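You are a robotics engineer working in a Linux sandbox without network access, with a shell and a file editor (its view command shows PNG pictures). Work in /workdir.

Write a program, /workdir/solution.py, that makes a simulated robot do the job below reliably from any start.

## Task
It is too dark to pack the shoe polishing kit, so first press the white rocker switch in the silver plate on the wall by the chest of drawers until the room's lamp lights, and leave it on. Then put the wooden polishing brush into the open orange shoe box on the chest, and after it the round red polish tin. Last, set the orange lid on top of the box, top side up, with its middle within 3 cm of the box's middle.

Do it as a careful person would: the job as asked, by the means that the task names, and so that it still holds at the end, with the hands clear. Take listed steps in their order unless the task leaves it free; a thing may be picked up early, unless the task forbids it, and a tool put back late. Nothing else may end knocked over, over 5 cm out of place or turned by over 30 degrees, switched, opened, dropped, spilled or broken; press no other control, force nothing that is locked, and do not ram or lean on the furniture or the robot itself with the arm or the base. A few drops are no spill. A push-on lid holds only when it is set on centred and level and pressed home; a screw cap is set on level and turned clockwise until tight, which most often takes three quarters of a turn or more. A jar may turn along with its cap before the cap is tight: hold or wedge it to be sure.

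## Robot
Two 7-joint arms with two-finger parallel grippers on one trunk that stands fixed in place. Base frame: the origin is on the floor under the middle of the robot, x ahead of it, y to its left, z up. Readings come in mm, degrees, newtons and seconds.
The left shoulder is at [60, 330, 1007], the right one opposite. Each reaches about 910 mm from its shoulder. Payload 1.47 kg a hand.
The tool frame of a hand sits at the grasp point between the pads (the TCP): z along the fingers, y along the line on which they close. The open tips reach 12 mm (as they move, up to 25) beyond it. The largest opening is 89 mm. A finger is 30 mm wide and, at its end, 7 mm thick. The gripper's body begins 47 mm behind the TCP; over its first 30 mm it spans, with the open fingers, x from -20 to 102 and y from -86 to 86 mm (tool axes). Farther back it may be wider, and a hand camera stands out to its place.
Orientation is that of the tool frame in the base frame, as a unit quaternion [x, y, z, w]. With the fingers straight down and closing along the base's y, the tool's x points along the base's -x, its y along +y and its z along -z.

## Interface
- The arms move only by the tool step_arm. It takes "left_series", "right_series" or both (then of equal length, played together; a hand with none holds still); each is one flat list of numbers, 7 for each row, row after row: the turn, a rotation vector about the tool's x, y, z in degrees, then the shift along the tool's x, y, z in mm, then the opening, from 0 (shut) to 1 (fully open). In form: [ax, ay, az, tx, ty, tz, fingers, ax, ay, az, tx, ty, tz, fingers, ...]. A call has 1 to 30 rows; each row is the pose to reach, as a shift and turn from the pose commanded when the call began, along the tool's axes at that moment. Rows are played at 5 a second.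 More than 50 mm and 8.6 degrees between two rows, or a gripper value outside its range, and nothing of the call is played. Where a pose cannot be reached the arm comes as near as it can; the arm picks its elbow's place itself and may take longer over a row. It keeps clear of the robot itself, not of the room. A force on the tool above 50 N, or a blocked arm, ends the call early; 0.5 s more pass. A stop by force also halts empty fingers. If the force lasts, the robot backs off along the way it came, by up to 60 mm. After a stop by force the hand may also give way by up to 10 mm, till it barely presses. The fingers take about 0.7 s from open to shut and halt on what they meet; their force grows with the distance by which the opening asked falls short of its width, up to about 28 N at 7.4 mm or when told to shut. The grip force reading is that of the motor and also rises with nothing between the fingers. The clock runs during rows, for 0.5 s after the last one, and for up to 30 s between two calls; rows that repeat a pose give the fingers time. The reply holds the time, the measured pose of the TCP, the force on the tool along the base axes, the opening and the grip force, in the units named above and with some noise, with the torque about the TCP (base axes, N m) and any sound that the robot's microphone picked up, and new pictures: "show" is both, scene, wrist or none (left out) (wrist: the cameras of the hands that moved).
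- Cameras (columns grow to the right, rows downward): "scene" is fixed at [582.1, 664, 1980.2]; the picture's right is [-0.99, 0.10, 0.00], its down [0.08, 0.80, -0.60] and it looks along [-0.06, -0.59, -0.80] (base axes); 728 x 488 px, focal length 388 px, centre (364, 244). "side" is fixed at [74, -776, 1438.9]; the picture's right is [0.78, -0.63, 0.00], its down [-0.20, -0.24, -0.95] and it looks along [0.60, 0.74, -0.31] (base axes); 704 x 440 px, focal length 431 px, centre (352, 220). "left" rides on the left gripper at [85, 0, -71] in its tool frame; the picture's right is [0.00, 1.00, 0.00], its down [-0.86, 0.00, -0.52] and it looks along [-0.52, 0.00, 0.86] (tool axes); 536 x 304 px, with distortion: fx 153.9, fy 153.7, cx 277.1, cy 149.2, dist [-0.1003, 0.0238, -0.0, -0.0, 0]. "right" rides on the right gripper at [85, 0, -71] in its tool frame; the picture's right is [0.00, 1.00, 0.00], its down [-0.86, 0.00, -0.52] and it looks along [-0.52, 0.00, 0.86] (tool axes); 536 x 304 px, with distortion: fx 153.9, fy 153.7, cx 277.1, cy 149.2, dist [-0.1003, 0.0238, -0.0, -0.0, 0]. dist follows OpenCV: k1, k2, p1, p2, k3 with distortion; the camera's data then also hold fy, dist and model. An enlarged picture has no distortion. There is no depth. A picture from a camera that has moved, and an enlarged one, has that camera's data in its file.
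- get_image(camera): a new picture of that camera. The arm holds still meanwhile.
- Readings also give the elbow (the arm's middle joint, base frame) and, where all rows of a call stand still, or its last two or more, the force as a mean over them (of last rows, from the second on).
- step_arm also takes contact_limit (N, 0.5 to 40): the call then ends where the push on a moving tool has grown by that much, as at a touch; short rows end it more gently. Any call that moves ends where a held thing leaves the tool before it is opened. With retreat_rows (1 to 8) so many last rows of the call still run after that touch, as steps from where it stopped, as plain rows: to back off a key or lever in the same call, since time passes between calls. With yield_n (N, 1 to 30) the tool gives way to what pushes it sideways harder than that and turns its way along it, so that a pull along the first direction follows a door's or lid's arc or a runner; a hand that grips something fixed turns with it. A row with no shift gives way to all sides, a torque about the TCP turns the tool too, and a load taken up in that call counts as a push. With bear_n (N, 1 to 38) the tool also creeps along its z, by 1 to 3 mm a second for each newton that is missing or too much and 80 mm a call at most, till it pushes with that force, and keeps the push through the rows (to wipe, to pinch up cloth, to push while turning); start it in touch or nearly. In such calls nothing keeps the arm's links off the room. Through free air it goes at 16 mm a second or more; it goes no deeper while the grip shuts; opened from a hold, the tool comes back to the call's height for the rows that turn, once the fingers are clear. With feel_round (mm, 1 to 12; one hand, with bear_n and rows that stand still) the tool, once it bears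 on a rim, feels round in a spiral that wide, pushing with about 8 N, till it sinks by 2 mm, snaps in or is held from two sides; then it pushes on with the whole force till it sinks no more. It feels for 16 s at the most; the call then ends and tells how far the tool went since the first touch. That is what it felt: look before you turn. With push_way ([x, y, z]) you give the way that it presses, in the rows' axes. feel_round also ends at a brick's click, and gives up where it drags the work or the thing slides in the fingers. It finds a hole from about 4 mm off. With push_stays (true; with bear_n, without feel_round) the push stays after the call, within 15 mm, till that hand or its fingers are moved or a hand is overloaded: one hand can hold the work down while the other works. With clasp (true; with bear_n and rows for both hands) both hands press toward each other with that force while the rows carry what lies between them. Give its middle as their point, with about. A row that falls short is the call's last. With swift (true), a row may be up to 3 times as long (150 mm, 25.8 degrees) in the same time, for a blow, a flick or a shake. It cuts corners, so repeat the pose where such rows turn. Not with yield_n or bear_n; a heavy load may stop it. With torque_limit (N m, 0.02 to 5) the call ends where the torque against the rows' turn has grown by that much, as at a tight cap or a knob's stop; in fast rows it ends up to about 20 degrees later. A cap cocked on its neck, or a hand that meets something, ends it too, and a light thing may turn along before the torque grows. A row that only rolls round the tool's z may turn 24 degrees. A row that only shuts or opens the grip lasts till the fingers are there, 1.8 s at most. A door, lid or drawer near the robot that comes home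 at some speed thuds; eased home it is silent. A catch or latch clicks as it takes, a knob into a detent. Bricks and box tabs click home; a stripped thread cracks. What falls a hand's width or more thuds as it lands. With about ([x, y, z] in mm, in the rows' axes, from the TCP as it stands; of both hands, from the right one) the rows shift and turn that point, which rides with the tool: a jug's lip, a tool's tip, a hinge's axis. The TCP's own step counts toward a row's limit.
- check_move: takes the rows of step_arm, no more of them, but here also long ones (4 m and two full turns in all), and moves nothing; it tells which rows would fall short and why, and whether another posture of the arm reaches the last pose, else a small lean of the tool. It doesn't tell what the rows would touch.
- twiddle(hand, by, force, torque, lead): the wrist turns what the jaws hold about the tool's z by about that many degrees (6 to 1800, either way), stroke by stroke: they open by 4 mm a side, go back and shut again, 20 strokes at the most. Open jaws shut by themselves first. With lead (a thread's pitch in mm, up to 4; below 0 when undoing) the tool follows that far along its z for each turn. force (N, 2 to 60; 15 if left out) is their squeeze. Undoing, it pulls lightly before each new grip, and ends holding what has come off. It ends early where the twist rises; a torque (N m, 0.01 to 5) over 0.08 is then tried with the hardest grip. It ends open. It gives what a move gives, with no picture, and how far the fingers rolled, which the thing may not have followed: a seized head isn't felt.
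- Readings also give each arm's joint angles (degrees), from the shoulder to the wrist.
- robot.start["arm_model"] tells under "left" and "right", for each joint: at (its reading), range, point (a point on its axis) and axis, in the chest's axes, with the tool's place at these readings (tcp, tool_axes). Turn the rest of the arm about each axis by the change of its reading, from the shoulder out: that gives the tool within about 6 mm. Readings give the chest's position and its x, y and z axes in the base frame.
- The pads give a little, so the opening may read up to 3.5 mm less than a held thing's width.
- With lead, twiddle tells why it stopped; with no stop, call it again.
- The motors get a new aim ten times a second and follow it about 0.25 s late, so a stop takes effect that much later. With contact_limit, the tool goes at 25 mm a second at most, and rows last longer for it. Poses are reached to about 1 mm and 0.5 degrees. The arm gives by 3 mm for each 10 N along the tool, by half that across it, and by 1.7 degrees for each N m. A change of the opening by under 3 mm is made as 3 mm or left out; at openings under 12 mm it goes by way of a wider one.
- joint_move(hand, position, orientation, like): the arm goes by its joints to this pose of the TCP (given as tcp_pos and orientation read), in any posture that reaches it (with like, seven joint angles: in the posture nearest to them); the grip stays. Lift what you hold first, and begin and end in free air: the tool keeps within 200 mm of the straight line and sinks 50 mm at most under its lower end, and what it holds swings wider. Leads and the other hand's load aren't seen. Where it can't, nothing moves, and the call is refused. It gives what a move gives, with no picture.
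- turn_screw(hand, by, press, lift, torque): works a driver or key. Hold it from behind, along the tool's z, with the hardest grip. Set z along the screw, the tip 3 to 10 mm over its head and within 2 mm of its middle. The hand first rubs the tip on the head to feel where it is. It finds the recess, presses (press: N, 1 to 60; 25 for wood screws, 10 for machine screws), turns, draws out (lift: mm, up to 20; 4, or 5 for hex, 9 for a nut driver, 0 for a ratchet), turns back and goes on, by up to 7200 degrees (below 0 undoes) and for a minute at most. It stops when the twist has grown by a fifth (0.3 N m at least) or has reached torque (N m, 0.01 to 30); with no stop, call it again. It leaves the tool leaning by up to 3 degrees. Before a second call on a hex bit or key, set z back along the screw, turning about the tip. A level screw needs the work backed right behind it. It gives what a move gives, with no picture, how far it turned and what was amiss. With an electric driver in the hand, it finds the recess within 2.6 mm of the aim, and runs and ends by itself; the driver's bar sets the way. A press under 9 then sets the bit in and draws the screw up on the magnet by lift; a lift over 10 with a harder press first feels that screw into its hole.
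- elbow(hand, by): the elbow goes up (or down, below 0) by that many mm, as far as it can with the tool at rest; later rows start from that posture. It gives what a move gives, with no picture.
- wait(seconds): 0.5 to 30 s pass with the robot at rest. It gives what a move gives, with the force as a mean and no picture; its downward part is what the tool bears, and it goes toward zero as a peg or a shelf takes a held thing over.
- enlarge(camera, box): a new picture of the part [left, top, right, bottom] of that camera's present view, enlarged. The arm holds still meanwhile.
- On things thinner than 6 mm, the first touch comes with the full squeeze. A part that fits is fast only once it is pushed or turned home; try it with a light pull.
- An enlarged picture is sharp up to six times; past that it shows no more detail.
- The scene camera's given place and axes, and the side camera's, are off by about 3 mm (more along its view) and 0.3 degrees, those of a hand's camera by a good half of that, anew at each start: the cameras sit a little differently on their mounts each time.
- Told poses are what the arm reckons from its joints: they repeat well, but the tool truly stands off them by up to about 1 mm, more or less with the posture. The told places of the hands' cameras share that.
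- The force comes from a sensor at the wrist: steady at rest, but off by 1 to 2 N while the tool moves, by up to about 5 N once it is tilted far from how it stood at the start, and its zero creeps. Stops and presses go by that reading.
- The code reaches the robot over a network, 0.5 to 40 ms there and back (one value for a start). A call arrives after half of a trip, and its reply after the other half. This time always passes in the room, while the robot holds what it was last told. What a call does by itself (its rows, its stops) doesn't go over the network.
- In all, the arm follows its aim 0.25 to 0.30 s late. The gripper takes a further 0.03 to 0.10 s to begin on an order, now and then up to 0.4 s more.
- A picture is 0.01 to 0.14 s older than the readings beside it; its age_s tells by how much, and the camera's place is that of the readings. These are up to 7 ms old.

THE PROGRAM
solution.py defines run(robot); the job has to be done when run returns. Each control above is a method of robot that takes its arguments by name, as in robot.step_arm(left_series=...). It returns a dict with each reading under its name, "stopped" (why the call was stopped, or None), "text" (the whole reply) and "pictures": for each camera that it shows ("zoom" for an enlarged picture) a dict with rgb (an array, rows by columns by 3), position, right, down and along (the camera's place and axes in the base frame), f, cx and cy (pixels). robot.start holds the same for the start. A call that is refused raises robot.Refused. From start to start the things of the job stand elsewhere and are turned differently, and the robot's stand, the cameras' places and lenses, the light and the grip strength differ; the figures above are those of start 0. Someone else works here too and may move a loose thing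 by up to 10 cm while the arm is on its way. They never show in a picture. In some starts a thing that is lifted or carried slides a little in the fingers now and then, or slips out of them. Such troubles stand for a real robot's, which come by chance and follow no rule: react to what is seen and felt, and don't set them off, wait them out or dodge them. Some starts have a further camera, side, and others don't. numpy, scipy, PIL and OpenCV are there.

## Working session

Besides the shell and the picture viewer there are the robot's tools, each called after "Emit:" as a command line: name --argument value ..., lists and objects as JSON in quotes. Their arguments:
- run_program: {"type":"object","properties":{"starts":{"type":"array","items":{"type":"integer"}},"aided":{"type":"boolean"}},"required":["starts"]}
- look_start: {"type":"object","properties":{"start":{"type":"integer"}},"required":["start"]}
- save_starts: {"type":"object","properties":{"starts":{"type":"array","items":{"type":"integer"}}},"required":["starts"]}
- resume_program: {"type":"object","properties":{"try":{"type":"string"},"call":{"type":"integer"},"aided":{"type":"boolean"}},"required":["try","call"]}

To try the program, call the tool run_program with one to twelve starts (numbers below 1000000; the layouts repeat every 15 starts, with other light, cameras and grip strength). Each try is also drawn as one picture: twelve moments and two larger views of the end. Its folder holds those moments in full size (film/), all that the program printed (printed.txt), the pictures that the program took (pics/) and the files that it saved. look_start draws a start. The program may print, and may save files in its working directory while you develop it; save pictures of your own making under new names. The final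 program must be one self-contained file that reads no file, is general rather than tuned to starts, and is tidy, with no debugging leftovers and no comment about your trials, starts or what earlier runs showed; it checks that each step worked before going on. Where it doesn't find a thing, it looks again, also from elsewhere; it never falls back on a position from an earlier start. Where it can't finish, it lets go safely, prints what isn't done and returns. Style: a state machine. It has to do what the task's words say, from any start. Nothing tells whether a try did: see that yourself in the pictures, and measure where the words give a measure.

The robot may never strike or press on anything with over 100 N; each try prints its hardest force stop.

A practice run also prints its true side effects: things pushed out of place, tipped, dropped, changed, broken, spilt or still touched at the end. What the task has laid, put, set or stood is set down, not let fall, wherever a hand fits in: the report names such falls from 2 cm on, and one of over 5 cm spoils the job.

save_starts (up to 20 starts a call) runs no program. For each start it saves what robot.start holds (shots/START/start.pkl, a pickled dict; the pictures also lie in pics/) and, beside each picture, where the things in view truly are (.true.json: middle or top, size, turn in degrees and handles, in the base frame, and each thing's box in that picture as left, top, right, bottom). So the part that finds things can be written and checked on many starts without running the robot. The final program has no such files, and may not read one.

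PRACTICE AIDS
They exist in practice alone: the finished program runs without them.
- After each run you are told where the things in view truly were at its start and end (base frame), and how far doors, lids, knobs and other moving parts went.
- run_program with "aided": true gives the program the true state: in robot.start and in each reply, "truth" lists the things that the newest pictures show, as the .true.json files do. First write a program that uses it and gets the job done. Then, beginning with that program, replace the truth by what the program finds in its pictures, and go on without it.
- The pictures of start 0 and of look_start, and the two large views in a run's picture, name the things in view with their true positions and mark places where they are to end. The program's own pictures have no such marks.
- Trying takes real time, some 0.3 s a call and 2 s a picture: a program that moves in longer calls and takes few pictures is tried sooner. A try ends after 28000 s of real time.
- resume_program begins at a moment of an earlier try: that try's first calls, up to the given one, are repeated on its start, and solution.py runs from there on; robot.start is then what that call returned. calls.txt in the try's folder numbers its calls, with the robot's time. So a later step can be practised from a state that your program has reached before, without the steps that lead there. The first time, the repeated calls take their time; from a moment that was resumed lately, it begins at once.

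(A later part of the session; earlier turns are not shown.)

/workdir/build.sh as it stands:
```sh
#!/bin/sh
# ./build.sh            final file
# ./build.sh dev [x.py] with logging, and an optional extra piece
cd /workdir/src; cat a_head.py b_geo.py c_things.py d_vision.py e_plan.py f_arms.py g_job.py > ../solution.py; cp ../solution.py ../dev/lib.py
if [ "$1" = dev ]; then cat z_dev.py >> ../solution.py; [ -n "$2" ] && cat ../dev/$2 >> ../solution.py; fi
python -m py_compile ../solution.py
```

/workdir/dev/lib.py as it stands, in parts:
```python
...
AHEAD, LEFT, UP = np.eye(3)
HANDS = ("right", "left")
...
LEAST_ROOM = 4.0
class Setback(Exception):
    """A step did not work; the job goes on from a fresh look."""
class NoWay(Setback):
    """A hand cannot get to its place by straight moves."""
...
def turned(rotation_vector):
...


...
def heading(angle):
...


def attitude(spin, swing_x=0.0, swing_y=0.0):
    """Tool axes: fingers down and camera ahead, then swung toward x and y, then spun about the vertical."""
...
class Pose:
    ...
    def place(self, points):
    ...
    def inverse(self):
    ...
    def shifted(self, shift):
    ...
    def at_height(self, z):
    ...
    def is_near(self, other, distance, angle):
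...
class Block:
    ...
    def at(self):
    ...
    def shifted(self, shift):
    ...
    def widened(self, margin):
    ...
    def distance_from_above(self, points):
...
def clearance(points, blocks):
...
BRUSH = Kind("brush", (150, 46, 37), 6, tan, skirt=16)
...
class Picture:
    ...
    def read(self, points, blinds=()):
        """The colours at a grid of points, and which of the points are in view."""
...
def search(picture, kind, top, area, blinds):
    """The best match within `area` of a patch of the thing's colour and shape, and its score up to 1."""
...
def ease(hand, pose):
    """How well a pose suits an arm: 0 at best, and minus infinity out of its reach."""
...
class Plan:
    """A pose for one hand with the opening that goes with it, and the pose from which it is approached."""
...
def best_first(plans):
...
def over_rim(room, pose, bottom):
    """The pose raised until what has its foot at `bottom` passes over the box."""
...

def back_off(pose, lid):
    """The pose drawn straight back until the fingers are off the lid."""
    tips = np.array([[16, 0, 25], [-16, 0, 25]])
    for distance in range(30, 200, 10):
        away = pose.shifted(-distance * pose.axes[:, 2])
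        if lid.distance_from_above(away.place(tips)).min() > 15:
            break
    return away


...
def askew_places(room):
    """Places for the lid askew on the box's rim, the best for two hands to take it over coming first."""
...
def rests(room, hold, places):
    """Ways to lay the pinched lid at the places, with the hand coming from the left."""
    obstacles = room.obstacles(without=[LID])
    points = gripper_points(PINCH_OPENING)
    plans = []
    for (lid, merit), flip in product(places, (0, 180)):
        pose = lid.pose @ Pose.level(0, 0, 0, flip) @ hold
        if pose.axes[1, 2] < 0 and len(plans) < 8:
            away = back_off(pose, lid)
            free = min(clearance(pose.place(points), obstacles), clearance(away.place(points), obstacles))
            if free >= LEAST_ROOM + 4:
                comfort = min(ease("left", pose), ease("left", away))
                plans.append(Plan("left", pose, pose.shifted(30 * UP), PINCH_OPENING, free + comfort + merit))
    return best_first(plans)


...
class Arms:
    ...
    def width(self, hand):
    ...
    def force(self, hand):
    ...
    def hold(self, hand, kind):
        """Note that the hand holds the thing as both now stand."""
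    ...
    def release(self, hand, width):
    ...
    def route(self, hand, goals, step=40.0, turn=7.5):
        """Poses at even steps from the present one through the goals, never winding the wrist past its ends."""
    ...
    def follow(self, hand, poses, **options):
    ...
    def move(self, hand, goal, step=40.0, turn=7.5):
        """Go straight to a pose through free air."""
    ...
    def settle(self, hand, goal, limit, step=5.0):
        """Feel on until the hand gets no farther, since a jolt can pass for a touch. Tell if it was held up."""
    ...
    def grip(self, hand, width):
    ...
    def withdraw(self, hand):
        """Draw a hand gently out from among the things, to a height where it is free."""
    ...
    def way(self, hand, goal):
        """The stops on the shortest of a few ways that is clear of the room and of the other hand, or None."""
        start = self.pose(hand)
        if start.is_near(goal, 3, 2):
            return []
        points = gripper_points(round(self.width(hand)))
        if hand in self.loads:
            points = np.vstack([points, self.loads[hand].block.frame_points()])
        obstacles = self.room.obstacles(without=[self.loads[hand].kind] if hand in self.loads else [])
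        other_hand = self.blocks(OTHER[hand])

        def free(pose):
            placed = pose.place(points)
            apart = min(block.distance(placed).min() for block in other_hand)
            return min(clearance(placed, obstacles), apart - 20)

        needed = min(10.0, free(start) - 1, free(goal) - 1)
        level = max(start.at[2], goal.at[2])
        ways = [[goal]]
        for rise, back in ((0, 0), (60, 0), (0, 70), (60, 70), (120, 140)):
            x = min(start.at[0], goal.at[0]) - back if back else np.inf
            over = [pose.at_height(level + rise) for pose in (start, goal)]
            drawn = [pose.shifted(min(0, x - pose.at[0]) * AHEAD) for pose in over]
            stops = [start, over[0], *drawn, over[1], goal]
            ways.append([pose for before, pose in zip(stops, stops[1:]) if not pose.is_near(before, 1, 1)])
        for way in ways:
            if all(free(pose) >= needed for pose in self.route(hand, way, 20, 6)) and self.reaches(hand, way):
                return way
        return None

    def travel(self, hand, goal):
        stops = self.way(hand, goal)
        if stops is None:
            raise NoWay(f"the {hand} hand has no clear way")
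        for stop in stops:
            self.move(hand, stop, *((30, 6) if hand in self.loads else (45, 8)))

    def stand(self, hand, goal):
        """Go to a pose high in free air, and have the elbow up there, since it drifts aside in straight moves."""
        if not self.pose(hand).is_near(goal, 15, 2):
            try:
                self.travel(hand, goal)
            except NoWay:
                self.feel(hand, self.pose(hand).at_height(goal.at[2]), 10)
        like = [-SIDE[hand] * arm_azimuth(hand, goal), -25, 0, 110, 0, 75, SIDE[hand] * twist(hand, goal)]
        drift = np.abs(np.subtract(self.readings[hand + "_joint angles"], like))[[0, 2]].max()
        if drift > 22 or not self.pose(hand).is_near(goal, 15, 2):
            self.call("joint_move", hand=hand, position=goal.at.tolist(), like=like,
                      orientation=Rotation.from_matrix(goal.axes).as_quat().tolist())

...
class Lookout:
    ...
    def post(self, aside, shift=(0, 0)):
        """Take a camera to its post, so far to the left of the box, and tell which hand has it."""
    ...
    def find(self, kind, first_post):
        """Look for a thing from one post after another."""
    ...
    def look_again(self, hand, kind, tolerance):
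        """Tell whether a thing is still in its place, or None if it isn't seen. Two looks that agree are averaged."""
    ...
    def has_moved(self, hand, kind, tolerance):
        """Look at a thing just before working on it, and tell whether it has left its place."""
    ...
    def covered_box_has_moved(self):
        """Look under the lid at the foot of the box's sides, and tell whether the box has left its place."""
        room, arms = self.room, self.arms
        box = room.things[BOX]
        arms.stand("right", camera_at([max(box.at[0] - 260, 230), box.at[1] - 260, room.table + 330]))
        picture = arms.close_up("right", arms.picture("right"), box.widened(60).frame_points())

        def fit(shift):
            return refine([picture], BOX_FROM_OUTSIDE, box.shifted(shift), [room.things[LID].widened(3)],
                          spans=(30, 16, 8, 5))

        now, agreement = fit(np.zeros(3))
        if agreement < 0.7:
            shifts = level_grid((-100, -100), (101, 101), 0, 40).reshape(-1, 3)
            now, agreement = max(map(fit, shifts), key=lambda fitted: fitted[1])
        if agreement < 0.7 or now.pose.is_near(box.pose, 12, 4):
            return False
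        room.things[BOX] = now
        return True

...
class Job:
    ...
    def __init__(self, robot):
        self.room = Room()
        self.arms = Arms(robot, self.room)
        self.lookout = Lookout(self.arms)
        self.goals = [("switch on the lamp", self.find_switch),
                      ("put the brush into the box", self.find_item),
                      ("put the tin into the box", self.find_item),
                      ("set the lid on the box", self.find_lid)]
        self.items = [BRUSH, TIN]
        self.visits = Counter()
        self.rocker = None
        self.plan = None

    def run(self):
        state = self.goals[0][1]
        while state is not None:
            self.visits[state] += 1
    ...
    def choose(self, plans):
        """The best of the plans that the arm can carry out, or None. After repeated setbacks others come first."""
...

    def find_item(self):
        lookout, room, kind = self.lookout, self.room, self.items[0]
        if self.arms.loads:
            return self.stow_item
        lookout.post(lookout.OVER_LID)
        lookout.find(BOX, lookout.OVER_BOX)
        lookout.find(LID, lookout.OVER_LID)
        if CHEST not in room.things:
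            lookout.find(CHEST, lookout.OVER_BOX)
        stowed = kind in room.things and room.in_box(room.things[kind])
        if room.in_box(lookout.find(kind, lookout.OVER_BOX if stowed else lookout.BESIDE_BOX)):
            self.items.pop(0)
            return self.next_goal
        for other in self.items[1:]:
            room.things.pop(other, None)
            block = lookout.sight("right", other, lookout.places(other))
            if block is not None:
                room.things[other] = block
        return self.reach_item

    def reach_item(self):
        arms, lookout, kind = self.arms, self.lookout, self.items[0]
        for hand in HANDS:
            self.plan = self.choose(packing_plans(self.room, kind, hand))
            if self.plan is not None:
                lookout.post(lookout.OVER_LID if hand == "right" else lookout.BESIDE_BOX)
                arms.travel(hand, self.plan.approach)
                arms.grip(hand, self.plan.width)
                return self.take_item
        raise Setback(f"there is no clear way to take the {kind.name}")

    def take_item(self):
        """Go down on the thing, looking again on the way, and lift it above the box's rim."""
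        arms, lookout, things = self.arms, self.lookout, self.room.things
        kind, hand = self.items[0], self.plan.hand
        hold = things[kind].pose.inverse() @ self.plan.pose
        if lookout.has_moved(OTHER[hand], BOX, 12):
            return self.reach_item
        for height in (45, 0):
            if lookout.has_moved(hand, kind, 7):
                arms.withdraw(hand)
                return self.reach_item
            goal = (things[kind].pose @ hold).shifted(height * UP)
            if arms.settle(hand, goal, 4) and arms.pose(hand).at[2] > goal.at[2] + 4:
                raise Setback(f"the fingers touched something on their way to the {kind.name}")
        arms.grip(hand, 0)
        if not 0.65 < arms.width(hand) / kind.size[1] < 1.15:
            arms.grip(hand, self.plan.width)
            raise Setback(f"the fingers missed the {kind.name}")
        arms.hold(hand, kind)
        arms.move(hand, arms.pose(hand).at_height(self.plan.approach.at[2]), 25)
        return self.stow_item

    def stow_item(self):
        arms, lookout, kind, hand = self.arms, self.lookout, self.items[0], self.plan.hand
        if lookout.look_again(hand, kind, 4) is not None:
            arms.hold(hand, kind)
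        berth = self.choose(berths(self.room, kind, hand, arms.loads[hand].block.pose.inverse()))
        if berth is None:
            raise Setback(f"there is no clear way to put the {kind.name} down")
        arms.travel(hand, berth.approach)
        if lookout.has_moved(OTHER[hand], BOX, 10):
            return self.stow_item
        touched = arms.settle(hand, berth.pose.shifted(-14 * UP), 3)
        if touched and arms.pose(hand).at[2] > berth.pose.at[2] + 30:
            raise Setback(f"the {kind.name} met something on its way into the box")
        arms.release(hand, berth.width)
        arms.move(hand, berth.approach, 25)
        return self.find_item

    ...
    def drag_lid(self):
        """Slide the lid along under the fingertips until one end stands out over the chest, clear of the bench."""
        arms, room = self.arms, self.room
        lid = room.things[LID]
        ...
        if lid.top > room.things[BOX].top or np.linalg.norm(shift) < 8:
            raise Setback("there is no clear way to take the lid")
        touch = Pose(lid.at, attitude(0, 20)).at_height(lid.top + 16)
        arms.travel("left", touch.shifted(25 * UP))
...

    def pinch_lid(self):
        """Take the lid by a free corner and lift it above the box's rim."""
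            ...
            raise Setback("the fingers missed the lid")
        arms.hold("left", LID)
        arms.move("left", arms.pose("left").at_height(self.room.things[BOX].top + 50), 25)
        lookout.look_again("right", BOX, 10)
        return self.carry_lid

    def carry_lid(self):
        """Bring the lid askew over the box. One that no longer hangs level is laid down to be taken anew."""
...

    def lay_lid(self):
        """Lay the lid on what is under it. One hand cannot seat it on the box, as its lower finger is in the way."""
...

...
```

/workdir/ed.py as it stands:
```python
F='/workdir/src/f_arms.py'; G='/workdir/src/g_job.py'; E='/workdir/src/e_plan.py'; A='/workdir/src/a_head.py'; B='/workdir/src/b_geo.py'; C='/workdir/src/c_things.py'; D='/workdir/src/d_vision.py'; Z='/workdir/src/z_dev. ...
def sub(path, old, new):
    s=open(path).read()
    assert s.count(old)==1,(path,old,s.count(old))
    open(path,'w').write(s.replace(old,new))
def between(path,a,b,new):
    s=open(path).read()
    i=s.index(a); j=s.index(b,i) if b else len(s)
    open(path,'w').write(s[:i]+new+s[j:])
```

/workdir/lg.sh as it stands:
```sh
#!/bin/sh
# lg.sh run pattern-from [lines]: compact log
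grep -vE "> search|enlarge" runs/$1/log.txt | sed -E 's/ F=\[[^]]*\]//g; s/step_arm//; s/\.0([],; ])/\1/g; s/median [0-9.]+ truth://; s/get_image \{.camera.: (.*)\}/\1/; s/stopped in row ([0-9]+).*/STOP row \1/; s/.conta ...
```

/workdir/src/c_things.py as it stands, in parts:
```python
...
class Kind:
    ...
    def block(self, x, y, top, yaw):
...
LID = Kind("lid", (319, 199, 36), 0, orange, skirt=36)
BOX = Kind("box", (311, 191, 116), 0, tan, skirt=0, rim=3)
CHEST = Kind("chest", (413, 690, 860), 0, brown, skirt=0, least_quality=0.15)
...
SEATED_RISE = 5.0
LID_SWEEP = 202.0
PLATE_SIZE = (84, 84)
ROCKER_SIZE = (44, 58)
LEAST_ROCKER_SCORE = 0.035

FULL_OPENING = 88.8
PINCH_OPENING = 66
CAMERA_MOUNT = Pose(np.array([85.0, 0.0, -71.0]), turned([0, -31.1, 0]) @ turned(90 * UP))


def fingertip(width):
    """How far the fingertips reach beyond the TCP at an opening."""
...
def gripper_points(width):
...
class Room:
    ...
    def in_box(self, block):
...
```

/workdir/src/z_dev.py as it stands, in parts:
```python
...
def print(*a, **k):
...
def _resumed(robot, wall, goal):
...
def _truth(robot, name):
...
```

```bash
cd /workdir && ./lg.sh 027_start13 'pinch_lid|reach_lid' 75 250 | sed -E 's/ q=\[[^]]*\]//g'
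```

```text
  > find_lid -> reach_lid
  > choose -> <plan left [446.5, 526.4, 880] [60, 0, -90] w=66 m=23.3>
#152 t=177   | l n=2 [343, 370.9, 1195.3] [0, 31, -0] w=66  
#154 t=182   | l n=20 [412.2, 546.8, 970] [60, 0, -90] w=66  
  > reach_lid -> pinch_lid
    brush [581, 91, 882] 30; box [518, 81, 918] -180; tin [455, 83, 875] -12; lid [545, 370, 878] 90; #155 'right'
  > refine lid -> (<[545.9, 372.6, 873.6] yaw -90.1>, 1.000)
  > look_again right lid -> True
#157 t=187  {lim 4} | l n=19 [412.2, 545.7, 879.9] [60, 0, -90] w=66  
    brush [581, 91, 882] 30; box [518, 81, 918] -180; tin [455, 83, 875] -12; lid [545, 370, 878] 90; #158 'right'
  > refine lid -> (<[545.7, 372.4, 873.6] yaw -90.1>, 1.000)
  > look_again right lid -> True
#160 t=189  {lim 4} | l n=8 [446.6, 526.7, 880.3] [60, -0, -90] w=66  
#161 t=190   | l n=2 [445.8, 526.5, 880.4] [61, -1, -90] w=36  
#162 t=192   | l n=6 [445.9, 525.6, 1026] [60, -0, -90] w=38  
    brush [581, 91, 882] 30; box [518, 81, 918] -180; tin [455, 83, 875] -12; lid [545, 371, 988] 90 TILT 12; #163 'right'
  > refine box -> (<[517.7, 81.9, 917.3] yaw -0.1>, 0.956)
  > look_again right box -> True
  > pinch_lid -> carry_lid
    brush [581, 91, 882] 30; box [518, 81, 918] -180; tin [455, 83, 875] -12; lid [545, 371, 988] 90 TILT 12; #165 'right'
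  > refine lid -> (<[539.9, 353.8, 1019.7] yaw -92.0>, 0.496)
  > look_again right lid -> False
  > choose -> <plan left [568.7, 260.7, 997.1] [7, -0, -90] w=66 m=6.6>
#169 t=195   | l n=10 [568.3, 260.7, 1027.8] [7, -0, -90] w=37.2  
    brush [437, -180, 882] -9; box [381, -149, 918] 140; tin [334, -106, 875] -52; lid [519, 79, 1009] 43 TILT 6; #170 'right'
  > refine lid -> (<[522, 83.4, 1014.3] yaw 43.1>, 0.637)
  > look_again right lid -> False
#173 t=197   | r n=7 [222, -178, 1087.4] [0, 31, -0] w=86.4  
    brush [437, -180, 882] -9; box [381, -149, 918] 140; tin [334, -106, 875] -52; lid [519, 79, 1009] 43 TILT 6; #174 'right'
  > refine box -> (<[517.9, 82.3, 918] yaw 0.0>, 0.000)
  > refine box -> (<[417.9, -17.7, 918] yaw 0.0>, 0.000)
  > refine box -> (<[417.9, 22.3, 918] yaw 0.0>, 0.000)
  > refine box -> (<[417.9, 62.3, 918] yaw 0.0>, 0.000)
  > refine box -> (<[417.9, 102.3, 918] yaw 0.0>, 0.000)
  > refine box -> (<[417.9, 142.3, 918] yaw 0.0>, 0.000)
  > refine box -> (<[417.9, 182.3, 918] yaw 0.0>, 0.000)
  > refine box -> (<[457.9, -17.7, 918] yaw 0.0>, 0.000)
  > refine box -> (<[457.9, 22.3, 918] yaw 0.0>, 0.000)
  > refine box -> (<[457.9, 62.3, 918] yaw 0.0>, 0.000)
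  > refine box -> (<[457.9, 102.3, 918] yaw 0.0>, 0.000)
  > refine box -> (<[457.9, 142.3, 918] yaw 0.0>, 0.000)
  > refine box -> (<[457.9, 182.3, 918] yaw 0.0>, 0.000)
  > refine box -> (<[497.9, -17.7, 918] yaw 0.0>, 0.000)
  > refine box -> (<[482.5, 27.9, 918] yaw 9.1>, 0.000)
  > refine box -> (<[497.9, 62.3, 918] yaw 0.0>, 0.000)
  > refine box -> (<[497.9, 102.3, 918] yaw 0.0>, 0.000)
  > refine box -> (<[497.9, 142.3, 918] yaw 0.0>, 0.000)
  > refine box -> (<[497.9, 182.3, 918] yaw 0.0>, 0.000)
  > refine box -> (<[537.9, -17.7, 918] yaw 0.0>, 0.000)
  > refine box -> (<[537.9, 22.3, 918] yaw 0.0>, 0.000)
  > refine box -> (<[537.9, 62.3, 918] yaw 0.0>, 0.000)
  > refine box -> (<[537.9, 102.3, 918] yaw 0.0>, 0.000)
  > refine box -> (<[537.9, 142.3, 918] yaw 0.0>, 0.000)
  > refine box -> (<[537.9, 182.3, 918] yaw 0.0>, 0.000)
  > refine box -> (<[577.9, -17.7, 918] yaw 0.0>, 0.000)
  > refine box -> (<[577.9, 22.3, 918] yaw 0.0>, 0.000)
  > refine box -> (<[577.9, 62.3, 918] yaw 0.0>, 0.000)
  > refine box -> (<[577.9, 102.3, 918] yaw 0.0>, 0.000)
  > refine box -> (<[577.9, 142.3, 918] yaw 0.0>, 0.000)
  > refine box -> (<[577.9, 182.3, 918] yaw 0.0>, 0.000)
  > refine box -> (<[617.9, -17.7, 918] yaw 0.0>, 0.000)
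  > refine box -> (<[617.9, 22.3, 918] yaw 0.0>, 0.000)
  > refine box -> (<[617.9, 62.3, 918] yaw 0.0>, 0.000)
  > refine box -> (<[617.9, 102.3, 918] yaw 0.0>, 0.000)
  > refine box -> (<[617.9, 142.3, 918] yaw 0.0>, 0.000)
  > refine box -> (<[617.9, 182.3, 918] yaw 0.0>, 0.000)
  > covered_box_has_moved -> False
  > carry_lid -> lay_lid
#176 t=200  {lim 10} | l n=7 [568, 261.3, 1002.5] [7, -0, -90] w=36.8  
#177 t=202  {lim 2.5} | l n=7 [568, 260.9, 982.9] [7, -0, -90] w=36.4  
Trying to set the lid on the box: the lid did not come to lie on anything.
#178 t=206  {lim 10} | l n=14 [568, 260.2, 1049.9] [7, -0, -90] w=36.4  
  > recover -> find_lid
  > find_lid -> carry_lid
#180 t=208   | r n=7 [343.1, 82.5, 1195.5] [0, 31, 0] w=86.4  
```

View /workdir/runs/027_start13/film.png

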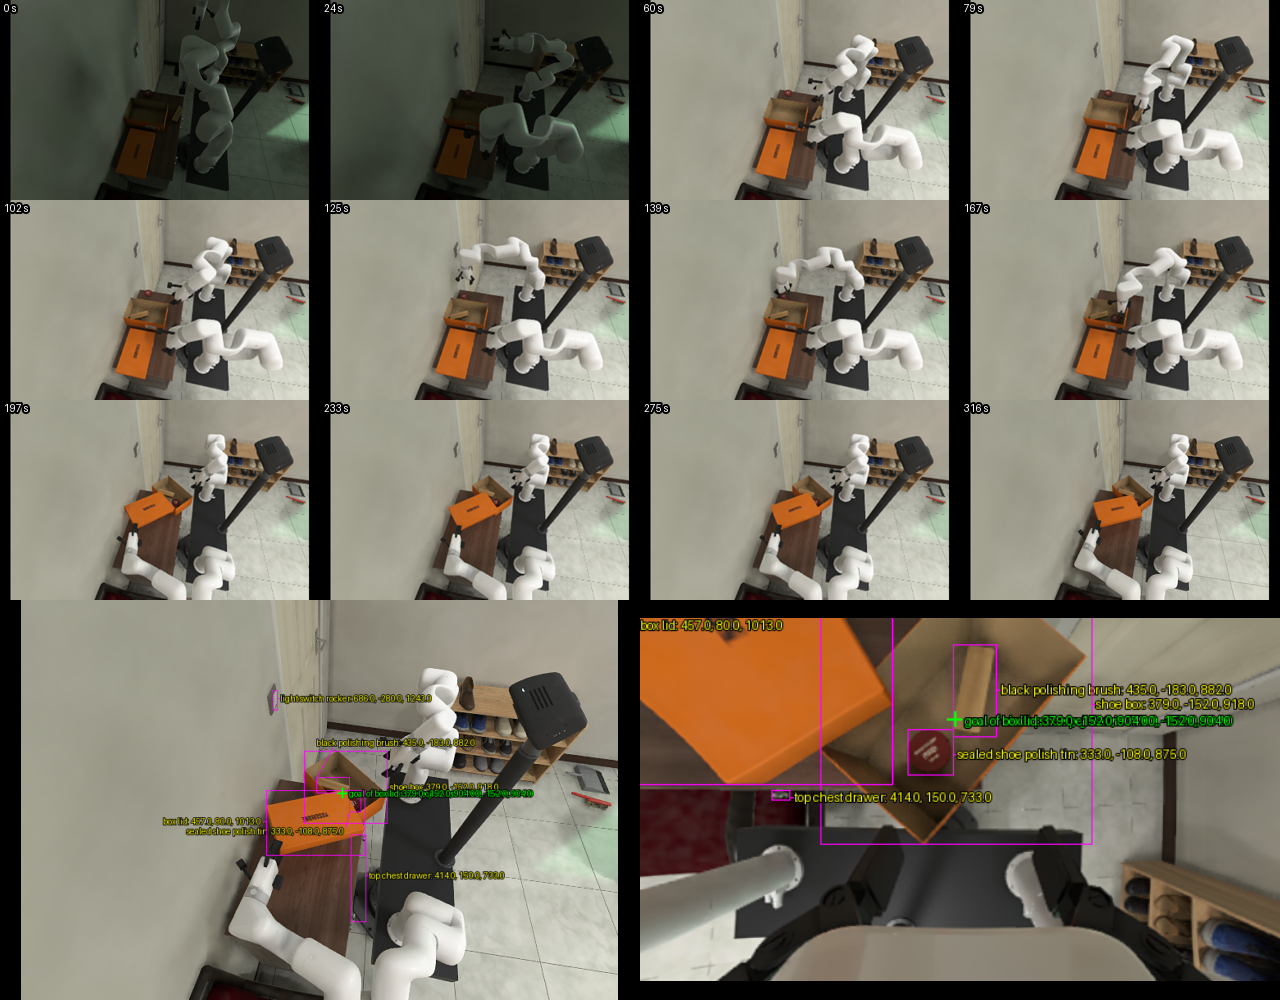

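```bash
cd /workdir && for r in runs/025_* runs/027_*; do echo -n "$r: "; python - $r <<'EOF'
import sys,re
L=open(sys.argv[1]+'/log.txt').read().splitlines()
out=[]
for i,l in enumerate(L):
    if 'pinch_lid -> carry_lid' in l and len(out)<2:
        plan=[x for x in L[:i] if 'choose' in x][-1]
        w=[re.search(r'w=([\d.]+)',x)[1] for x in L[max(0,i-9):i] if 'step_arm' in x][-2:]
        t=[re.search(r'lid (\[[^\]]*\] [-\d.]+( TILT \d+)?)',x) for x in L[i-6:i+14] if 'truth' in x]
        ag=[re.search(r', ([\d.]+)\)',x)[1] for x in L[i:i+16] if 'refine lid' in x][:2]
        out.append(re.search(r'left (.*) w=',plan)[1]+' w '+str(w)+' tilt '+str([(x[2] or '0').split()[-1] for x in t if x])+' agree '+str(ag))
print(' || '.join(out))
EOF
done; grep -h "finger_force" runs/027_start13/calls.txt | head -3; head -c 600 runs/027_start13/calls.txt
```

```text
runs/025_start0: [519.2, 477.4, 880.0] [60.0, -0.0, -90.0] w ['35.6', '35.6'] tilt ['0', '0'] agree ['0.000'] || [515.8, 479.7, 880.0] [60.0, -0.0, -90.0] w ['36.0', '36.0'] tilt ['0', '0'] agree ['0.000']
runs/025_start11: [466.3, 524.4, 880.0] [60.0, -0.0, -90.0] w ['35.6', '35.6'] tilt ['0', '0', '0'] agree ['0.923', '0.965']
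runs/025_start12: [401.1, 476.7, 880.0] [45.0, -0.0, -90.0] w ['35.6', '35.6'] tilt ['0', '0'] agree ['0.000'] || [396.9, 477.3, 880.0] [45.0, 0.0, -90.0] w ['35.6', '35.6'] tilt ['0', '0'] agree ['0.000']
runs/025_start13: [446.6, 527.0, 880.0] [60.0, -0.0, -90.0] w ['35.6', '38.8'] tilt ['25', '25'] agree ['0.000'] || [444.5, 529.0, 880.0] [61.0, 0.0, -90.0] w ['35.6', '35.6'] tilt ['0', '0'] agree ['0.338']
runs/025_start14: [474.4, 481.1, 880.0] [60.0, 0.0, -90.0] w ['35.5', '35.5'] tilt ['0', '0'] agree ['0.000'] || [474.6, 480.2, 880.0] [60.0, 0.0, -90.0] w ['35.5', '35.5'] tilt ['0', '0'] agree ['0.859']
runs/025_start15: [523.0, 473.1, 880.0] [60.0, 0.0, -90.0] w ['35.7', '35.7'] tilt ['0', '0', '0'] agree ['0.965', '0.975']
runs/025_start4: [439.5, 527.3, 880.0] [45.0, -0.0, -90.0] w ['35.5', '35.5'] tilt ['0', '0'] agree ['0.000'] || [437.2, 527.9, 880.0] [45.0, -0.0, -90.0] w ['35.5', '35.5'] tilt ['0', '0'] agree ['0.000']
runs/025_start5: [451.0, 473.5, 880.0] [60.0, 0.0, -90.0] w ['35.5', '35.5'] tilt ['0', '0'] agree ['0.645'] || [444.3, 473.3, 880.0] [61.0, -0.0, -90.0] w ['35.5', '35.5'] tilt ['0', '0', '0'] agree ['0.656', '0.968']
runs/025_start6: [518.1, 472.5, 880.0] [60.0, -0.0, -90.0] w ['35.6', '35.6'] tilt ['0', '0', '0'] agree ['0.923', '0.947']
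runs/025_start7: [425.6, 477.7, 880.0] [45.0, 0.0, -90.0] w ['35.7', '35.7'] tilt ['0', '0'] agree ['0.000'] || [425.2, 477.8, 880.0] [45.0, 0.0, -90.0] w ['35.7', '35.7'] tilt ['0', '0'] agree ['0.000']
runs/025_start8: [422.7, 528.5, 880.0] [45.0, 0.0, -90.0] w ['35.7', '35.7'] tilt ['0', '0', '0', '0'] agree ['1.000', '0.000']
runs/025_start9: 
runs/027_start13: [446.5, 526.4, 880.0] [60.0, 0.0, -90.0] w ['36.0', '38.0'] tilt ['12', '12', '6'] agree ['0.496', '0.637']
runs/027_start16: [419.1, 478.4, 880.0] [15.0, -0.0, -90.0] w ['35.6', '37.3'] tilt ['8', '8'] agree ['0.596'] || [420.8, 477.6, 880.0] [16.0, 0.0, -90.0] w ['35.6', '35.6'] tilt ['0', '0', '0'] agree ['0.977', '0.897']
runs/027_start17: [532.7, 521.7, 880.0] [75.0, 0.0, -90.0] w ['35.5', '35.5'] tilt ['0', '0', '0'] agree ['0.953', '0.942']
runs/027_start18: [497.7, 520.3, 880.0] [75.0, -0.0, -90.0] w ['35.6', '39.1'] tilt ['25', '25'] agree ['0.466'] || [494.7, 524.7, 880.0] [62.0, 0.0, -90.0] w ['35.6', '35.6'] tilt ['0', '0', '0'] agree ['0.992', '0.968']
runs/027_start19: 
runs/027_start20: [454.1, 475.6, 880.0] [60.0, 0.0, -90.0] w ['35.5', '35.5'] tilt ['0', '0', '0'] agree ['0.984', '0.941']
runs/027_start21: [515.9, 474.7, 880.0] [60.0, 0.0, -90.0] w ['35.6', '35.6'] tilt ['0', '0', '0'] agree ['0.984', '0.943']
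runs/027_start22: [422.9, 477.7, 880.0] [60.0, -0.0, -90.0] w ['35.6', '35.6'] tilt ['0', '0', '0'] agree ['0.992', '0.958']
runs/027_start23: [419.5, 526.7, 880.0] [60.0, -0.0, -90.0] w ['35.6', '35.6'] tilt ['0', '0', '0', '0'] agree ['1.000', '0.966']
runs/027_start24: [510.2, 526.8, 880.0] [75.0, -0.0, -90.0] w ['35.6', '35.6'] tilt ['0', '0', '0'] agree ['0.845', '0.968']
runs/027_start25: [484.0, 570.5, 880.0] [75.0, 0.0, -90.0] w ['35.5', '38.8'] tilt ['21', '21'] agree ['0.443'] || [483.8, 571.0, 880.0] [75.0, 0.0, -90.0] w ['35.5', '35.5'] tilt ['0', '0', '0'] agree ['0.977', '0.950']
runs/027_start9: [513.1, 524.2, 880.0] [75.0, -0.0, -90.0] w ['35.5', '35.5'] tilt ['0', '0', '0'] agree ['0.814', '0.960']
1 0.1 s check_move
2 5.2 s step_arm
3 5.3 s check_move
4 11.8 s step_arm
5 13.1 s step_arm
6 13.1 s get_image
7 14.8 s enlarge
8 24.2 s check_move
9 26.2 s step_arm
10 26.2 s get_image
11 26.2 s enlarge
12 43.6 s get_image
13 46.0 s step_arm
14 47.5 s step_arm
15 53.0 s step_arm
16 54.4 s step_arm
17 55.9 s step_arm
18 55.9 s get_image
19 56.0 s check_move
20 57.3 s step_arm
21 57.3 s check_move
22 59.7 s step_arm
23 60.4 s joint_move
24 60.4 s get_image
25 60.6 s enlarge
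26 60.7 s check_move
27 61.5 s step_arm
28 61.5 s get_image
29 62.2 s enlarge
30 62.3 s check_move
31 63.0 s step_arm
32 63
```

```bash
cd /workdir && ./lg.sh 027_start19 'reach_item' 42 230 | sed -E 's/ q=\[[^]]*\]//g'; ls runs/027_start19
```

```text
  > find_item -> reach_item
  > choose -> <plan right [529.4, -79.4, 904.2] [8, 19, 21] w=72 m=24.6>
#41 t=69   | r n=5 [528.9, -80.7, 1045.8] [8, 19, 21] w=88.8  
#42 t=70   | r n=2 [528.8, -80.6, 1045.9] [8, 19, 21] w=72  
  > reach_item -> take_item
    brush [531, -73, 878] 12; box [536, 80, 918] -180; tin [697, -156, 871] 85; lid [536, 370, 878] 90; #43 'left'
  > refine box -> (<[537.4, 81.3, 920.9] yaw 0.4>, 0.969)
  > look_again left box -> True
    brush [531, -73, 878] 12; box [536, 80, 918] -180; tin [697, -156, 871] 85; lid [536, 370, 878] 90; #45 'right'
  > refine brush -> (<[533.9, -73.7, 878.5] yaw 12.2>, 1.000)
  > look_again right brush -> True
#47 t=75  {lim 4} | r n=20 [530.1, -79.4, 948.1] [9, 19, 21] w=72  
    brush [531, -73, 878] 12; box [536, 80, 918] -180; tin [697, -156, 871] 85; lid [536, 370, 878] 90; #48 'right'
  > refine brush -> (<[533.2, -73.8, 878.5] yaw 12.0>, 0.976)
  > look_again right brush -> True
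#50 t=78  {lim 4} | r n=9 [529.6, -80, 905.1] [9, 19, 21] w=72  
#51 t=79   | r n=2 [529.5, -79.8, 904.8] [8, 19, 21] w=48.8  
#52 t=80   | r n=6 [528.8, -80.5, 1011.5] [8, 19, 21] w=3.5 STOP row 5
Trying to put the brush into the box: the brush slipped out of the fingers.
#53 t=82  {lim 10} | r n=8 [528.4, -80.7, 1050.6] [8, 19, 21] w=0  
  > recover -> find_item
#55 t=84   | r n=6 [444.3, 79.2, 1194.3] [-0, 31, -0] w=0  
#56 t=86   | r n=2 [443.1, 80.6, 1194.6] [-0, 31, -0] w=88.8  
    brush [521, -50, 882] 9 TILT 79; box [536, 80, 918] -180; tin [697, -156, 871] 85; lid [536, 370, 878] 90; #57 'right'
  > refine box -> (<[537.8, 79.8, 921.6] yaw 0.1>, 0.941)
  > find box -> <[537.8, 79.8, 918] yaw 0.1>
    brush [521, -50, 882] 9 TILT 79; box [536, 80, 918] -180; tin [697, -156, 871] 85; lid [536, 370, 878] 90; #59 'left'
  > refine lid -> (<[536.1, 369.7, 877.3] yaw -89.7>, 1.000)
  > find lid -> <[536.1, 369.7, 878] yaw -89.7>
#62 t=89   | r n=4 [444.2, -89.5, 1194.4] [-0, 31, 0] w=88.8  
    brush [521, -50, 882] 9 TILT 79; box [536, 80, 918] -180; tin [697, -156, 871] 85; lid [536, 370, 878] 90; #63 'right'
  > refine brush -> (<[522.5, -36.7, 878.5] yaw -1.1>, 0.325)
  > refine brush -> (<[525.5, -48.5, 876.5] yaw 8.9>, 0.948)
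  > find brush -> <[525.5, -48.5, 878.5] yaw 8.9>
    brush [521, -50, 882] 9 TILT 79; box [536, 80, 918] -180; tin [697, -156, 871] 85; lid [536, 370, 878] 90; #66 'right'
  > refine tin -> (<[700.4, -156.4, 871] yaw 0.0>, 1.000)
  > find_item -> reach_item
  > choose -> None
  > choose -> None
Trying to put the brush into the box: there is no clear way to take the brush.
  > recover -> find_item
#69 t=93   | r n=4 [441.8, 80.2, 1194.3] [0, 31, -0] w=88.8  
calls.txt
film
film.png
log.txt
pics
printed.txt
solution.py
```

```bash
cd /workdir && for r in runs/025_* runs/027_*; do grep -B1 "covered_box_has_moved" $r/log.txt | grep refine | sed -E 's/.*, ([0-9.]+)\).*/\1/' | tr '\n' ' '; done; echo; python - <<'EOF'
from ed import *
sub(C,"PINCH_OPENING = 66\n","PINCH_OPENING = 66\nDRAG_OPENING = 30\n")
sub(C,"LID_SWEEP = 202.0\n","LID_SWEEP = 202.0\nDRAG_LENGTH = 45.0\n")
sub(E,'''def back_off(pose, lid):''','''def drags(room, kind, hand):
    """Ways to set the fingertips on a thing and draw it into the open, along the tool's x."""
    thing = room.things[kind]
    obstacles = room.obstacles(without=[kind])
    outline = thing.widened(30).outline(10)[0] - (thing.size[2] - 10) * UP
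    plans = []
    for spin, offset, lean in product(range(0, 360, 15), (0, 7, 14), (0, 8)):
        way = heading(spin)
        pose = Pose(thing.at + offset * way, attitude(spin, -lean)).at_height(thing.top + fingertip(DRAG_OPENING))
        end, approach = pose.shifted(DRAG_LENGTH * way), over_rim(room, pose, thing.top)
        free = min(clearance(stop.place(gripper_points(DRAG_OPENING)), obstacles) for stop in (pose, end))
        if free >= LEAST_ROOM and room.things[CHEST].distance_from_above(thing.at + DRAG_LENGTH * way) < -35:
            openness = clearance(outline + DRAG_LENGTH * way, obstacles)
            comfort = min(ease(hand, stop) for stop in (approach, pose, end))
            plans.append(Plan(hand, pose, approach, DRAG_OPENING, openness + free + comfort - 0.3 * (offset + lean)))
    return best_first(plans)


def back_off(pose, lid):''')
sub(F,'''        """The stops on the shortest of a few ways that is clear of the room and of the other hand, or None."""''','''        """The stops on the shortest of a few ways that is clear of the room and of the other hand."""''')
between(F,'''                return way
        return None
''','''    def stand(self''','''                return way
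        raise NoWay(f"the {hand} hand has no clear way")

    def travel(self, hand, goal):
        for stop in self.way(hand, goal):
            self.move(hand, stop, *((30, 6) if hand in self.loads else (45, 8)))

    def drag(self, hand, touch, shift):
        """Set the fingertips down on a thing, and slide it along under them."""
        if not self.settle(hand, touch.shifted(-14 * UP), 3):
            raise Setback("the fingers did not come down on anything")
        here = self.pose(hand)
        self.follow(hand, [here] * 3 + self.route(hand, [here.shifted(shift)], 4), bear_n=5)
        self.withdraw(hand)

''')
sub(F,'''        """Look under the lid at the foot of the box's sides, and tell whether the box has left its place."""''','''        """Look under the lid at the foot of the box, and tell whether it has left its place; None if it isn't seen."""''')
sub(F,'''        if agreement < 0.7 or now.pose.is_near(box.pose, 12, 4):
            return False
''','''        if agreement < 0.7:
            return None
        if now.pose.is_near(box.pose, 12, 4):
            return False
''')
sub(G,'''        self.plan = None

''','''        self.plan = None
        self.stowed = False
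        self.pinch_width = None

''')
between(G,'''    def find_item(self):''','''        for other in self.items[1:]:''','''    def find_item(self):
        """Look where the thing is. One that has fallen into the box is taken up again, to be set down properly."""
        lookout, room, kind = self.lookout, self.room, self.items[0]
        if self.arms.loads:
            return self.stow_item
        lookout.post(lookout.OVER_LID)
        lookout.find(BOX, lookout.OVER_BOX)
        lookout.find(LID, lookout.OVER_LID)
        if CHEST not in room.things:
            lookout.find(CHEST, lookout.OVER_BOX)
        inside = room.in_box(lookout.find(kind, lookout.OVER_BOX if self.stowed else lookout.BESIDE_BOX))
        if inside and self.stowed:
            self.items.pop(0)
            self.stowed = False
            return self.next_goal
        self.stowed = inside
''')
between(G,'''    def reach_item(self):''','''    def take_item(self):''','''    def reach_item(self):
        """Bring a hand over the thing: to take it, or, where no finger fits beside it, to drag it into the open."""
        arms, lookout, kind = self.arms, self.lookout, self.items[0]
        for (planner, step), hand in product(((packing_plans, self.take_item), (drags, self.drag_item)), HANDS):
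            self.plan = self.choose(planner(self.room, kind, hand))
            if self.plan is not None:
                lookout.post(lookout.OVER_LID if hand == "right" else lookout.BESIDE_BOX)
                arms.travel(hand, self.plan.approach)
                arms.grip(hand, self.plan.width)
                return step
        raise Setback(f"there is no clear way to take the {kind.name}")

    def drag_item(self):
        plan = self.plan
        if self.lookout.has_moved(plan.hand, self.items[0], 10):
            return self.reach_item
        self.arms.drag(plan.hand, plan.pose, DRAG_LENGTH * heading(plan.pose.yaw))
        return self.find_item

''')
sub(G,'''        arms.release(hand, berth.width)
''','''        arms.release(hand, berth.width)
        self.stowed = True
''')
between(G,'''        touch = Pose(lid.at, attitude(0, 20))''','''    def pinch_lid''','''        touch = Pose(lid.at, attitude(0)).at_height(lid.top + fingertip(FULL_OPENING))
        arms.travel("left", touch.shifted(25 * UP))
        arms.drag("left", touch, shift)
        return self.find_lid

''')
sub(G,'''        arms.hold("left", LID)
        arms.move("left", arms.pose("left").at_height(self.room.things[BOX].top + 50), 25)
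''','''        arms.hold("left", LID)
        self.pinch_width = arms.width("left")
        arms.move("left", arms.pose("left").at_height(self.room.things[BOX].top + 58), 25)
''')
between(G,'''    def carry_lid(self):''','''    def lay_lid''','''    def lid_sag(self):
        """About how far the lid's far end has swung down, told by how it wedges the fingers apart."""
        return LID_SAG_PER_WIDTH * (self.arms.width("left") - self.pinch_width)

    def carry_lid(self):
        """Bring the lid askew over the box in short stages: if it swung down, it would sweep the box along."""
        arms, lookout, room = self.arms, self.lookout, self.room
        if self.lid_sag() > MOST_LID_SAG or lookout.look_again(lookout.post(lookout.OVER_BOX), LID, 14) is None:
            return self.return_lid
        arms.hold("left", LID)
        rest = self.choose(rests(room, arms.loads["left"].block.pose.inverse(), askew_places(room)))
        if rest is None:
            return self.return_lid
        for stage in arms.route("left", arms.way("left", rest.approach), 15, 2.5):
            arms.move("left", stage)
            if self.lid_sag() > MOST_LID_SAG:
                return self.return_lid
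        if lookout.look_again("right", LID, 14) is False:
            return self.carry_lid
        box_has_moved = lookout.covered_box_has_moved()
        if box_has_moved is None or self.lid_sag() > MOST_LID_SAG:
            return self.return_lid
        return self.carry_lid if box_has_moved else self.lay_lid

    def return_lid(self):
        """Take the lid back over the place where it lay, to lay it down there and begin anew."""
        arms, pinch = self.arms, self.plan.pose
        here = arms.pose("left")
        if not here.is_near(pinch.at_height(here.at[2]), 10, 3):
            self.lookout.post(self.lookout.BESIDE_BOX)
            level = self.room.things[BOX].top + 58 + self.lid_sag()
            for stop in (here, pinch):
                arms.move("left", stop.at_height(level), 20, 4)
        return self.lay_lid

''')
sub(C,"LID_SWEEP = 202.0\n","LID_SWEEP = 202.0\nLID_SAG_PER_WIDTH = 48.0\nMOST_LID_SAG = 25.0\n")
sub(E,"pose, pose.shifted(30 * UP), PINCH_OPENING, free","pose, pose.shifted(38 * UP), PINCH_OPENING, free")
EOF
cat > dev/x_res.py <<'EOF'


def run(robot):
    _resumed(robot, 799, 1).run()
EOF
./build.sh dev x_res.py
```

```text
1.000 0.975 1.000 0.949 0.945 0.902 0.891 0.950 0.968 0.895 1.000 0.968 0.964 0.868 0.982 0.820 0.925 1.000 0.949 0.852 0.981 0.900 0.000 0.000 0.000 0.000 0.000 0.000 0.000 0.000 0.820 0.768 1.000 1.000 1.000 0.970 0.965 0.907 0.962 1.000 0.949 1.000 0.933 0.900 0.950 1.000 0.966 0.933 1.000 1.000 
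```

Emit:
resume_program --try "027_start19" --call 56 --aided true

```text
start 19: the program ran to its end; ended at 737 s after 563 calls; force stops 0; side effects: none; picture: runs/028_start19/film.png
truly, at the start (base frame, mm): light switch rocker middle [786.0, -280.0, 1243.0], turned to -7.0 degrees (shut -7.0, open 7.0); black polishing brush middle [531.0, -73.0, 878.0], turned 12.0 degrees; shoe box middle [536.0, 80.0, 918.0], turned -180.0 degrees; sealed shoe polish tin middle [697.0, -156.0, 871.0], turned 85.0 degrees; box lid middle [536.0, 370.0, 878.0], turned 90.0 degrees
truly, at the end (base frame, mm): light switch rocker middle [786.0, -280.0, 1243.0], turned to 7.0 degrees (shut -7.0, open 7.0); black polishing brush middle [463.0, 100.0, 882.0], turned 20.0 degrees; shoe box middle [528.0, 74.0, 918.0], turned 180.0 degrees; sealed shoe polish tin middle [555.0, 56.0, 875.0], turned 35.0 degrees; box lid middle [528.0, 73.0, 963.0], turned 0.0 degrees
truly, parts that move: light switch rocker turns from -7 (shut) to 7 (open) degrees: -7 at the start, -7 to 7 on the way, 7 at the end; top chest drawer slides from 0 (shut) to 313 (open) mm: 0 at the start, 0 to 0 on the way, 0 at the end; second chest drawer slides from 0 (shut) to 313 (open) mm: 0 at the start, 0 to 0 on the way, 0 at the end
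The kit is packed.
```

```bash
cd /workdir && ./lg.sh 028_start19 'find_item ->' 24 200 | sed -E 's/ q=\[[^]]*\]//g; s/; box.*//'; grep -E "> (drag_item|take_item|stow_item|choose|find_item)|search brush.*xx" runs/028_start19/log.txt | cut -c1-110 | head -70 | grep -v "find_item" | tr '\n' ';' | sed 's/  > //g'; echo; grep -oE "brush \[[^;]*;" runs/028_start19/log.txt | uniq | head -30 | tr '\n' ' '
```

```text
  > find_item -> reach_item
  > choose -> None
  > choose -> None
  > choose -> <plan right [525.4, -55.5, 921.8] [-90, 0, 0] w=30 m=20.2>
#24 t=99   | r n=16 [525.5, -55.9, 1026] [-90, 0, 0] w=88.8  
#25 t=100   | r n=2 [525.4, -55.7, 1026] [-90, 0, 0] w=30.5  
  > reach_item -> drag_item
    brush [521, -50, 882] 9 TILT 79
  > refine brush -> (<[523.7, -56.7, 878.5] yaw 9.0>, 0.652)
  > look_again right brush -> True
#28 t=105  {lim 3} | r n=24 [525.4, -55.1, 932.6] [-90, 0, -0] w=30.5 STOP row 21
#29 t=106  {lim 3} | r n=5 [525.5, -55.2, 932.7] [-90, 0, -0] w=30.5 STOP row 2
#30 t=110  {'bear_n': 5} | r n=15 [525.2, -100.7, 915.2] [-90, 0, 0] w=30.5  
#31 t=116  {lim 10} | r n=27 [525.1, -101.2, 1050] [-90, 0, 0] w=30.5  
  > drag_item -> find_item
#33 t=120   | r n=16 [442.1, 81.3, 1195.1] [0, 31, -0] w=30.5  
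#34 t=121   | r n=2 [443.4, 80, 1195.4] [0, 31, -0] w=88.8  
    brush [521, -50, 882] 9 TILT 79
  > refine box -> (<[537.9, 80, 921.3] yaw 0.1>, 0.941)
  > find box -> <[537.9, 80, 918] yaw 0.1>
    brush [521, -50, 882] 9 TILT 79
  > refine lid -> (<[535.8, 369.7, 877.4] yaw -89.7>, 1.000)
  > find lid -> <[535.8, 369.7, 878] yaw -89.7>
#40 t=124   | r n=4 [441.7, -90.1, 1195.6] [-0, 31, -0] w=88.8  
choose -> None [0.0s];choose -> None [0.0s];choose -> <plan right [525.4, -55.5, 921.8] [-90.0, 0.0, 0.0] w=30 m=20.2> [0.0s];reach_item -> drag_item [0.8s];choose -> None [0.0s];choose -> None [0.0s];choose -> <plan right [524.8, -58.8, 921.8] [-90.0, 0.0, 0.0] w=30 m=25.8> [0.0s];reach_item -> drag_item [0.8s];choose -> None [0.0s];choose -> None [0.0s];choose -> <plan right [521.2, -51.3, 921.8] [-90.0, 0.0, 0.0] w=30 m=14.8> [0.0s];reach_item -> drag_item [0.9s];drag_item -> reach_item [0.2s];choose -> None [0.0s];choose -> None [0.0s];choose -> <plan right [519.4, -55.7, 921.8] [-90.0, 0.0, 0.0] w=30 m=25.7> [0.0s];reach_item -> drag_item [0.8s];choose -> None [0.0s];choose -> None [0.0s];choose -> <plan right [524.7, -54.4, 921.8] [-90.0, 0.0, 0.0] w=30 m=21.9> [0.0s];reach_item -> drag_item [0.9s];choose -> None [0.0s];choose -> None [0.0s];choose -> <plan right [522.9, -51.7, 921.8] [-90.0, 0.0, 0.0] w=30 m=19.7> [0.0s];reach_item -> drag_item [0.9s];choose -> None [0.0s];choose -> None [0.0s];choose -> <plan right [520.4, -51.1, 921.8] [-90.0, 0.0, 0.0] w=30 m=22.0> [0.0s];reach_item -> drag_item [0.9s];choose -> None [0.0s];choose -> None [0.0s];choose -> <plan right [522.2, -49.0, 921.8] [-90.0, 0.0, 0.0] w=30 m=18.6> [0.0s];reach_item -> drag_item [0.9s];drag_item -> reach_item [0.3s];choose -> None [0.0s];choose -> None [0.0s];choose -> <plan right [516.9, -51.9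, 921.8] [-90.0, 0.0, 0.0] w=30 m=25.7> [0.0s];reach_item -> drag_item [0.9s];drag_item -> reach_item [0.5s];choose -> None [0.0s];choose -> None [0.0s];choose -> <plan right [520.7, -53.1, 921.8] [-90.0, 0.0, 0.0] w=30 m=15.5> [0.0s];reach_item -> drag_item [0.9s];choose -> None [0.0s];choose -> None [0.0s];choose -> <plan right [522.4, -49.5, 921.8] [-90.0, 0.0, 0.0] w=30 m=19.4> [0.0s];reach_item -> drag_item [0.9s];choose -> None [0.0s];choose -> None [0.0s];choose -> <plan right [521.4, -50.5, 921.8] [-90.0, 0.0, 0.0] w=30 m=21.3> [0.0s];reach_item -> drag_item [0.9s];
brush [521.0, -50.0, 882.0] 9.0 TILT 79; brush [520.0, -48.0, 882.0] 7.0 TILT 79; brush [520.0, -49.0, 882.0] 7.0 TILT 79; brush [518.0, -47.0, 882.0] 7.0 TILT 79; brush [518.0, -46.0, 882.0] 5.0 TILT 79; brush [518.0, -44.0, 882.0] 5.0 TILT 79; brush [518.0, -45.0, 882.0] 5.0 TILT 79; brush [517.0, -43.0, 882.0] 3.0 TILT 79; brush [517.0, -42.0, 882.0] 1.0 TILT 79; brush [517.0, -41.0, 882.0] 1.0 TILT 79; brush [517.0, -73.0, 878.0] 0.0; brush [517.0, -74.0, 1017.0] 0.0; brush [472.0, 108.0, 1022.0] 20.0; brush [471.0, 106.0, 882.0] 20.0; brush [471.0, 107.0, 882.0] 20.0; brush [471.0, 106.0, 882.0] 20.0; brush [463.0, 100.0, 882.0] 20.0; 
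```

```bash
cd /workdir && cat > dev/x_drag.py <<'EOF'


def run(robot):
    job = _resumed(robot, 799, 1)
    arms, lookout, room = job.arms, job.lookout, job.room
    for k, post in ((BOX, 0), (LID, 290), (CHEST, 0), (BRUSH, -170)):
        lookout.find(k, post)

    def show(name):
        t = _truth(robot, name)
        print(name, t["centre"], t["yaw"], t.get("tilt"))
        return np.array(t["centre"], float)

    def rake(hand, name, point, top, way, spin, roll, opening, force, length):
        axes = attitude(spin) @ turned([roll, 0, 0])
        side = np.sign(axes[2, 1])
        tip = np.array([0, side * opening / 2, fingertip(opening)])
        touch = Pose(np.array([*point[:2], top]) - axes @ tip, axes)
        print("lean", axes[:, 2].round(2))
        arms.grip(hand, opening)
        arms.travel(hand, touch.shifted(40 * UP))
        print("touched", arms.settle(hand, touch.shifted(-12 * UP), 3), arms.pose(hand).place(tip).round(1))
        for step in (0, length / 3, length / 3, length / 3):
            here = arms.pose(hand)
            arms.follow(hand, arms.route(hand, [here.shifted(step * way)], 4) + [here.shifted(step * way)] * 3,
                        bear_n=force, push_way=(-UP @ axes).tolist())
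            print(" force", arms.force(hand), arms.pose(hand).place(tip).round(1))
            show(name)
        arms.withdraw(hand)

    c = show("brush")
    rake("right", "brush", c + [0, -2, 0], 905, -LEFT, 9, -35, 40, 5, 42)
    c = show("lid")
    lookout.post(-170)
    rake("left", "lid", c + [-40, 140, 0], 896, LEFT, 0, 45, 66, 5, 30)
EOF
./build.sh dev x_drag.py; cd dev; python -c "
from lib import *
print((attitude(9)@turned([-35,0,0]))[:,2], (attitude(0)@turned([45,0,0]))[:,2])"
```

```text
[ 0.08972712 -0.56651476 -0.81915204] [ 0.          0.70710678 -0.70710678]
```

```bash
cd /workdir && sed -i 's/9, -35, 40/9, 35, 40/; s/LEFT, 0, 45, 66/LEFT, 0, -45, 66/' dev/x_drag.py && ./build.sh dev x_drag.py
```

```text
(no output)
```

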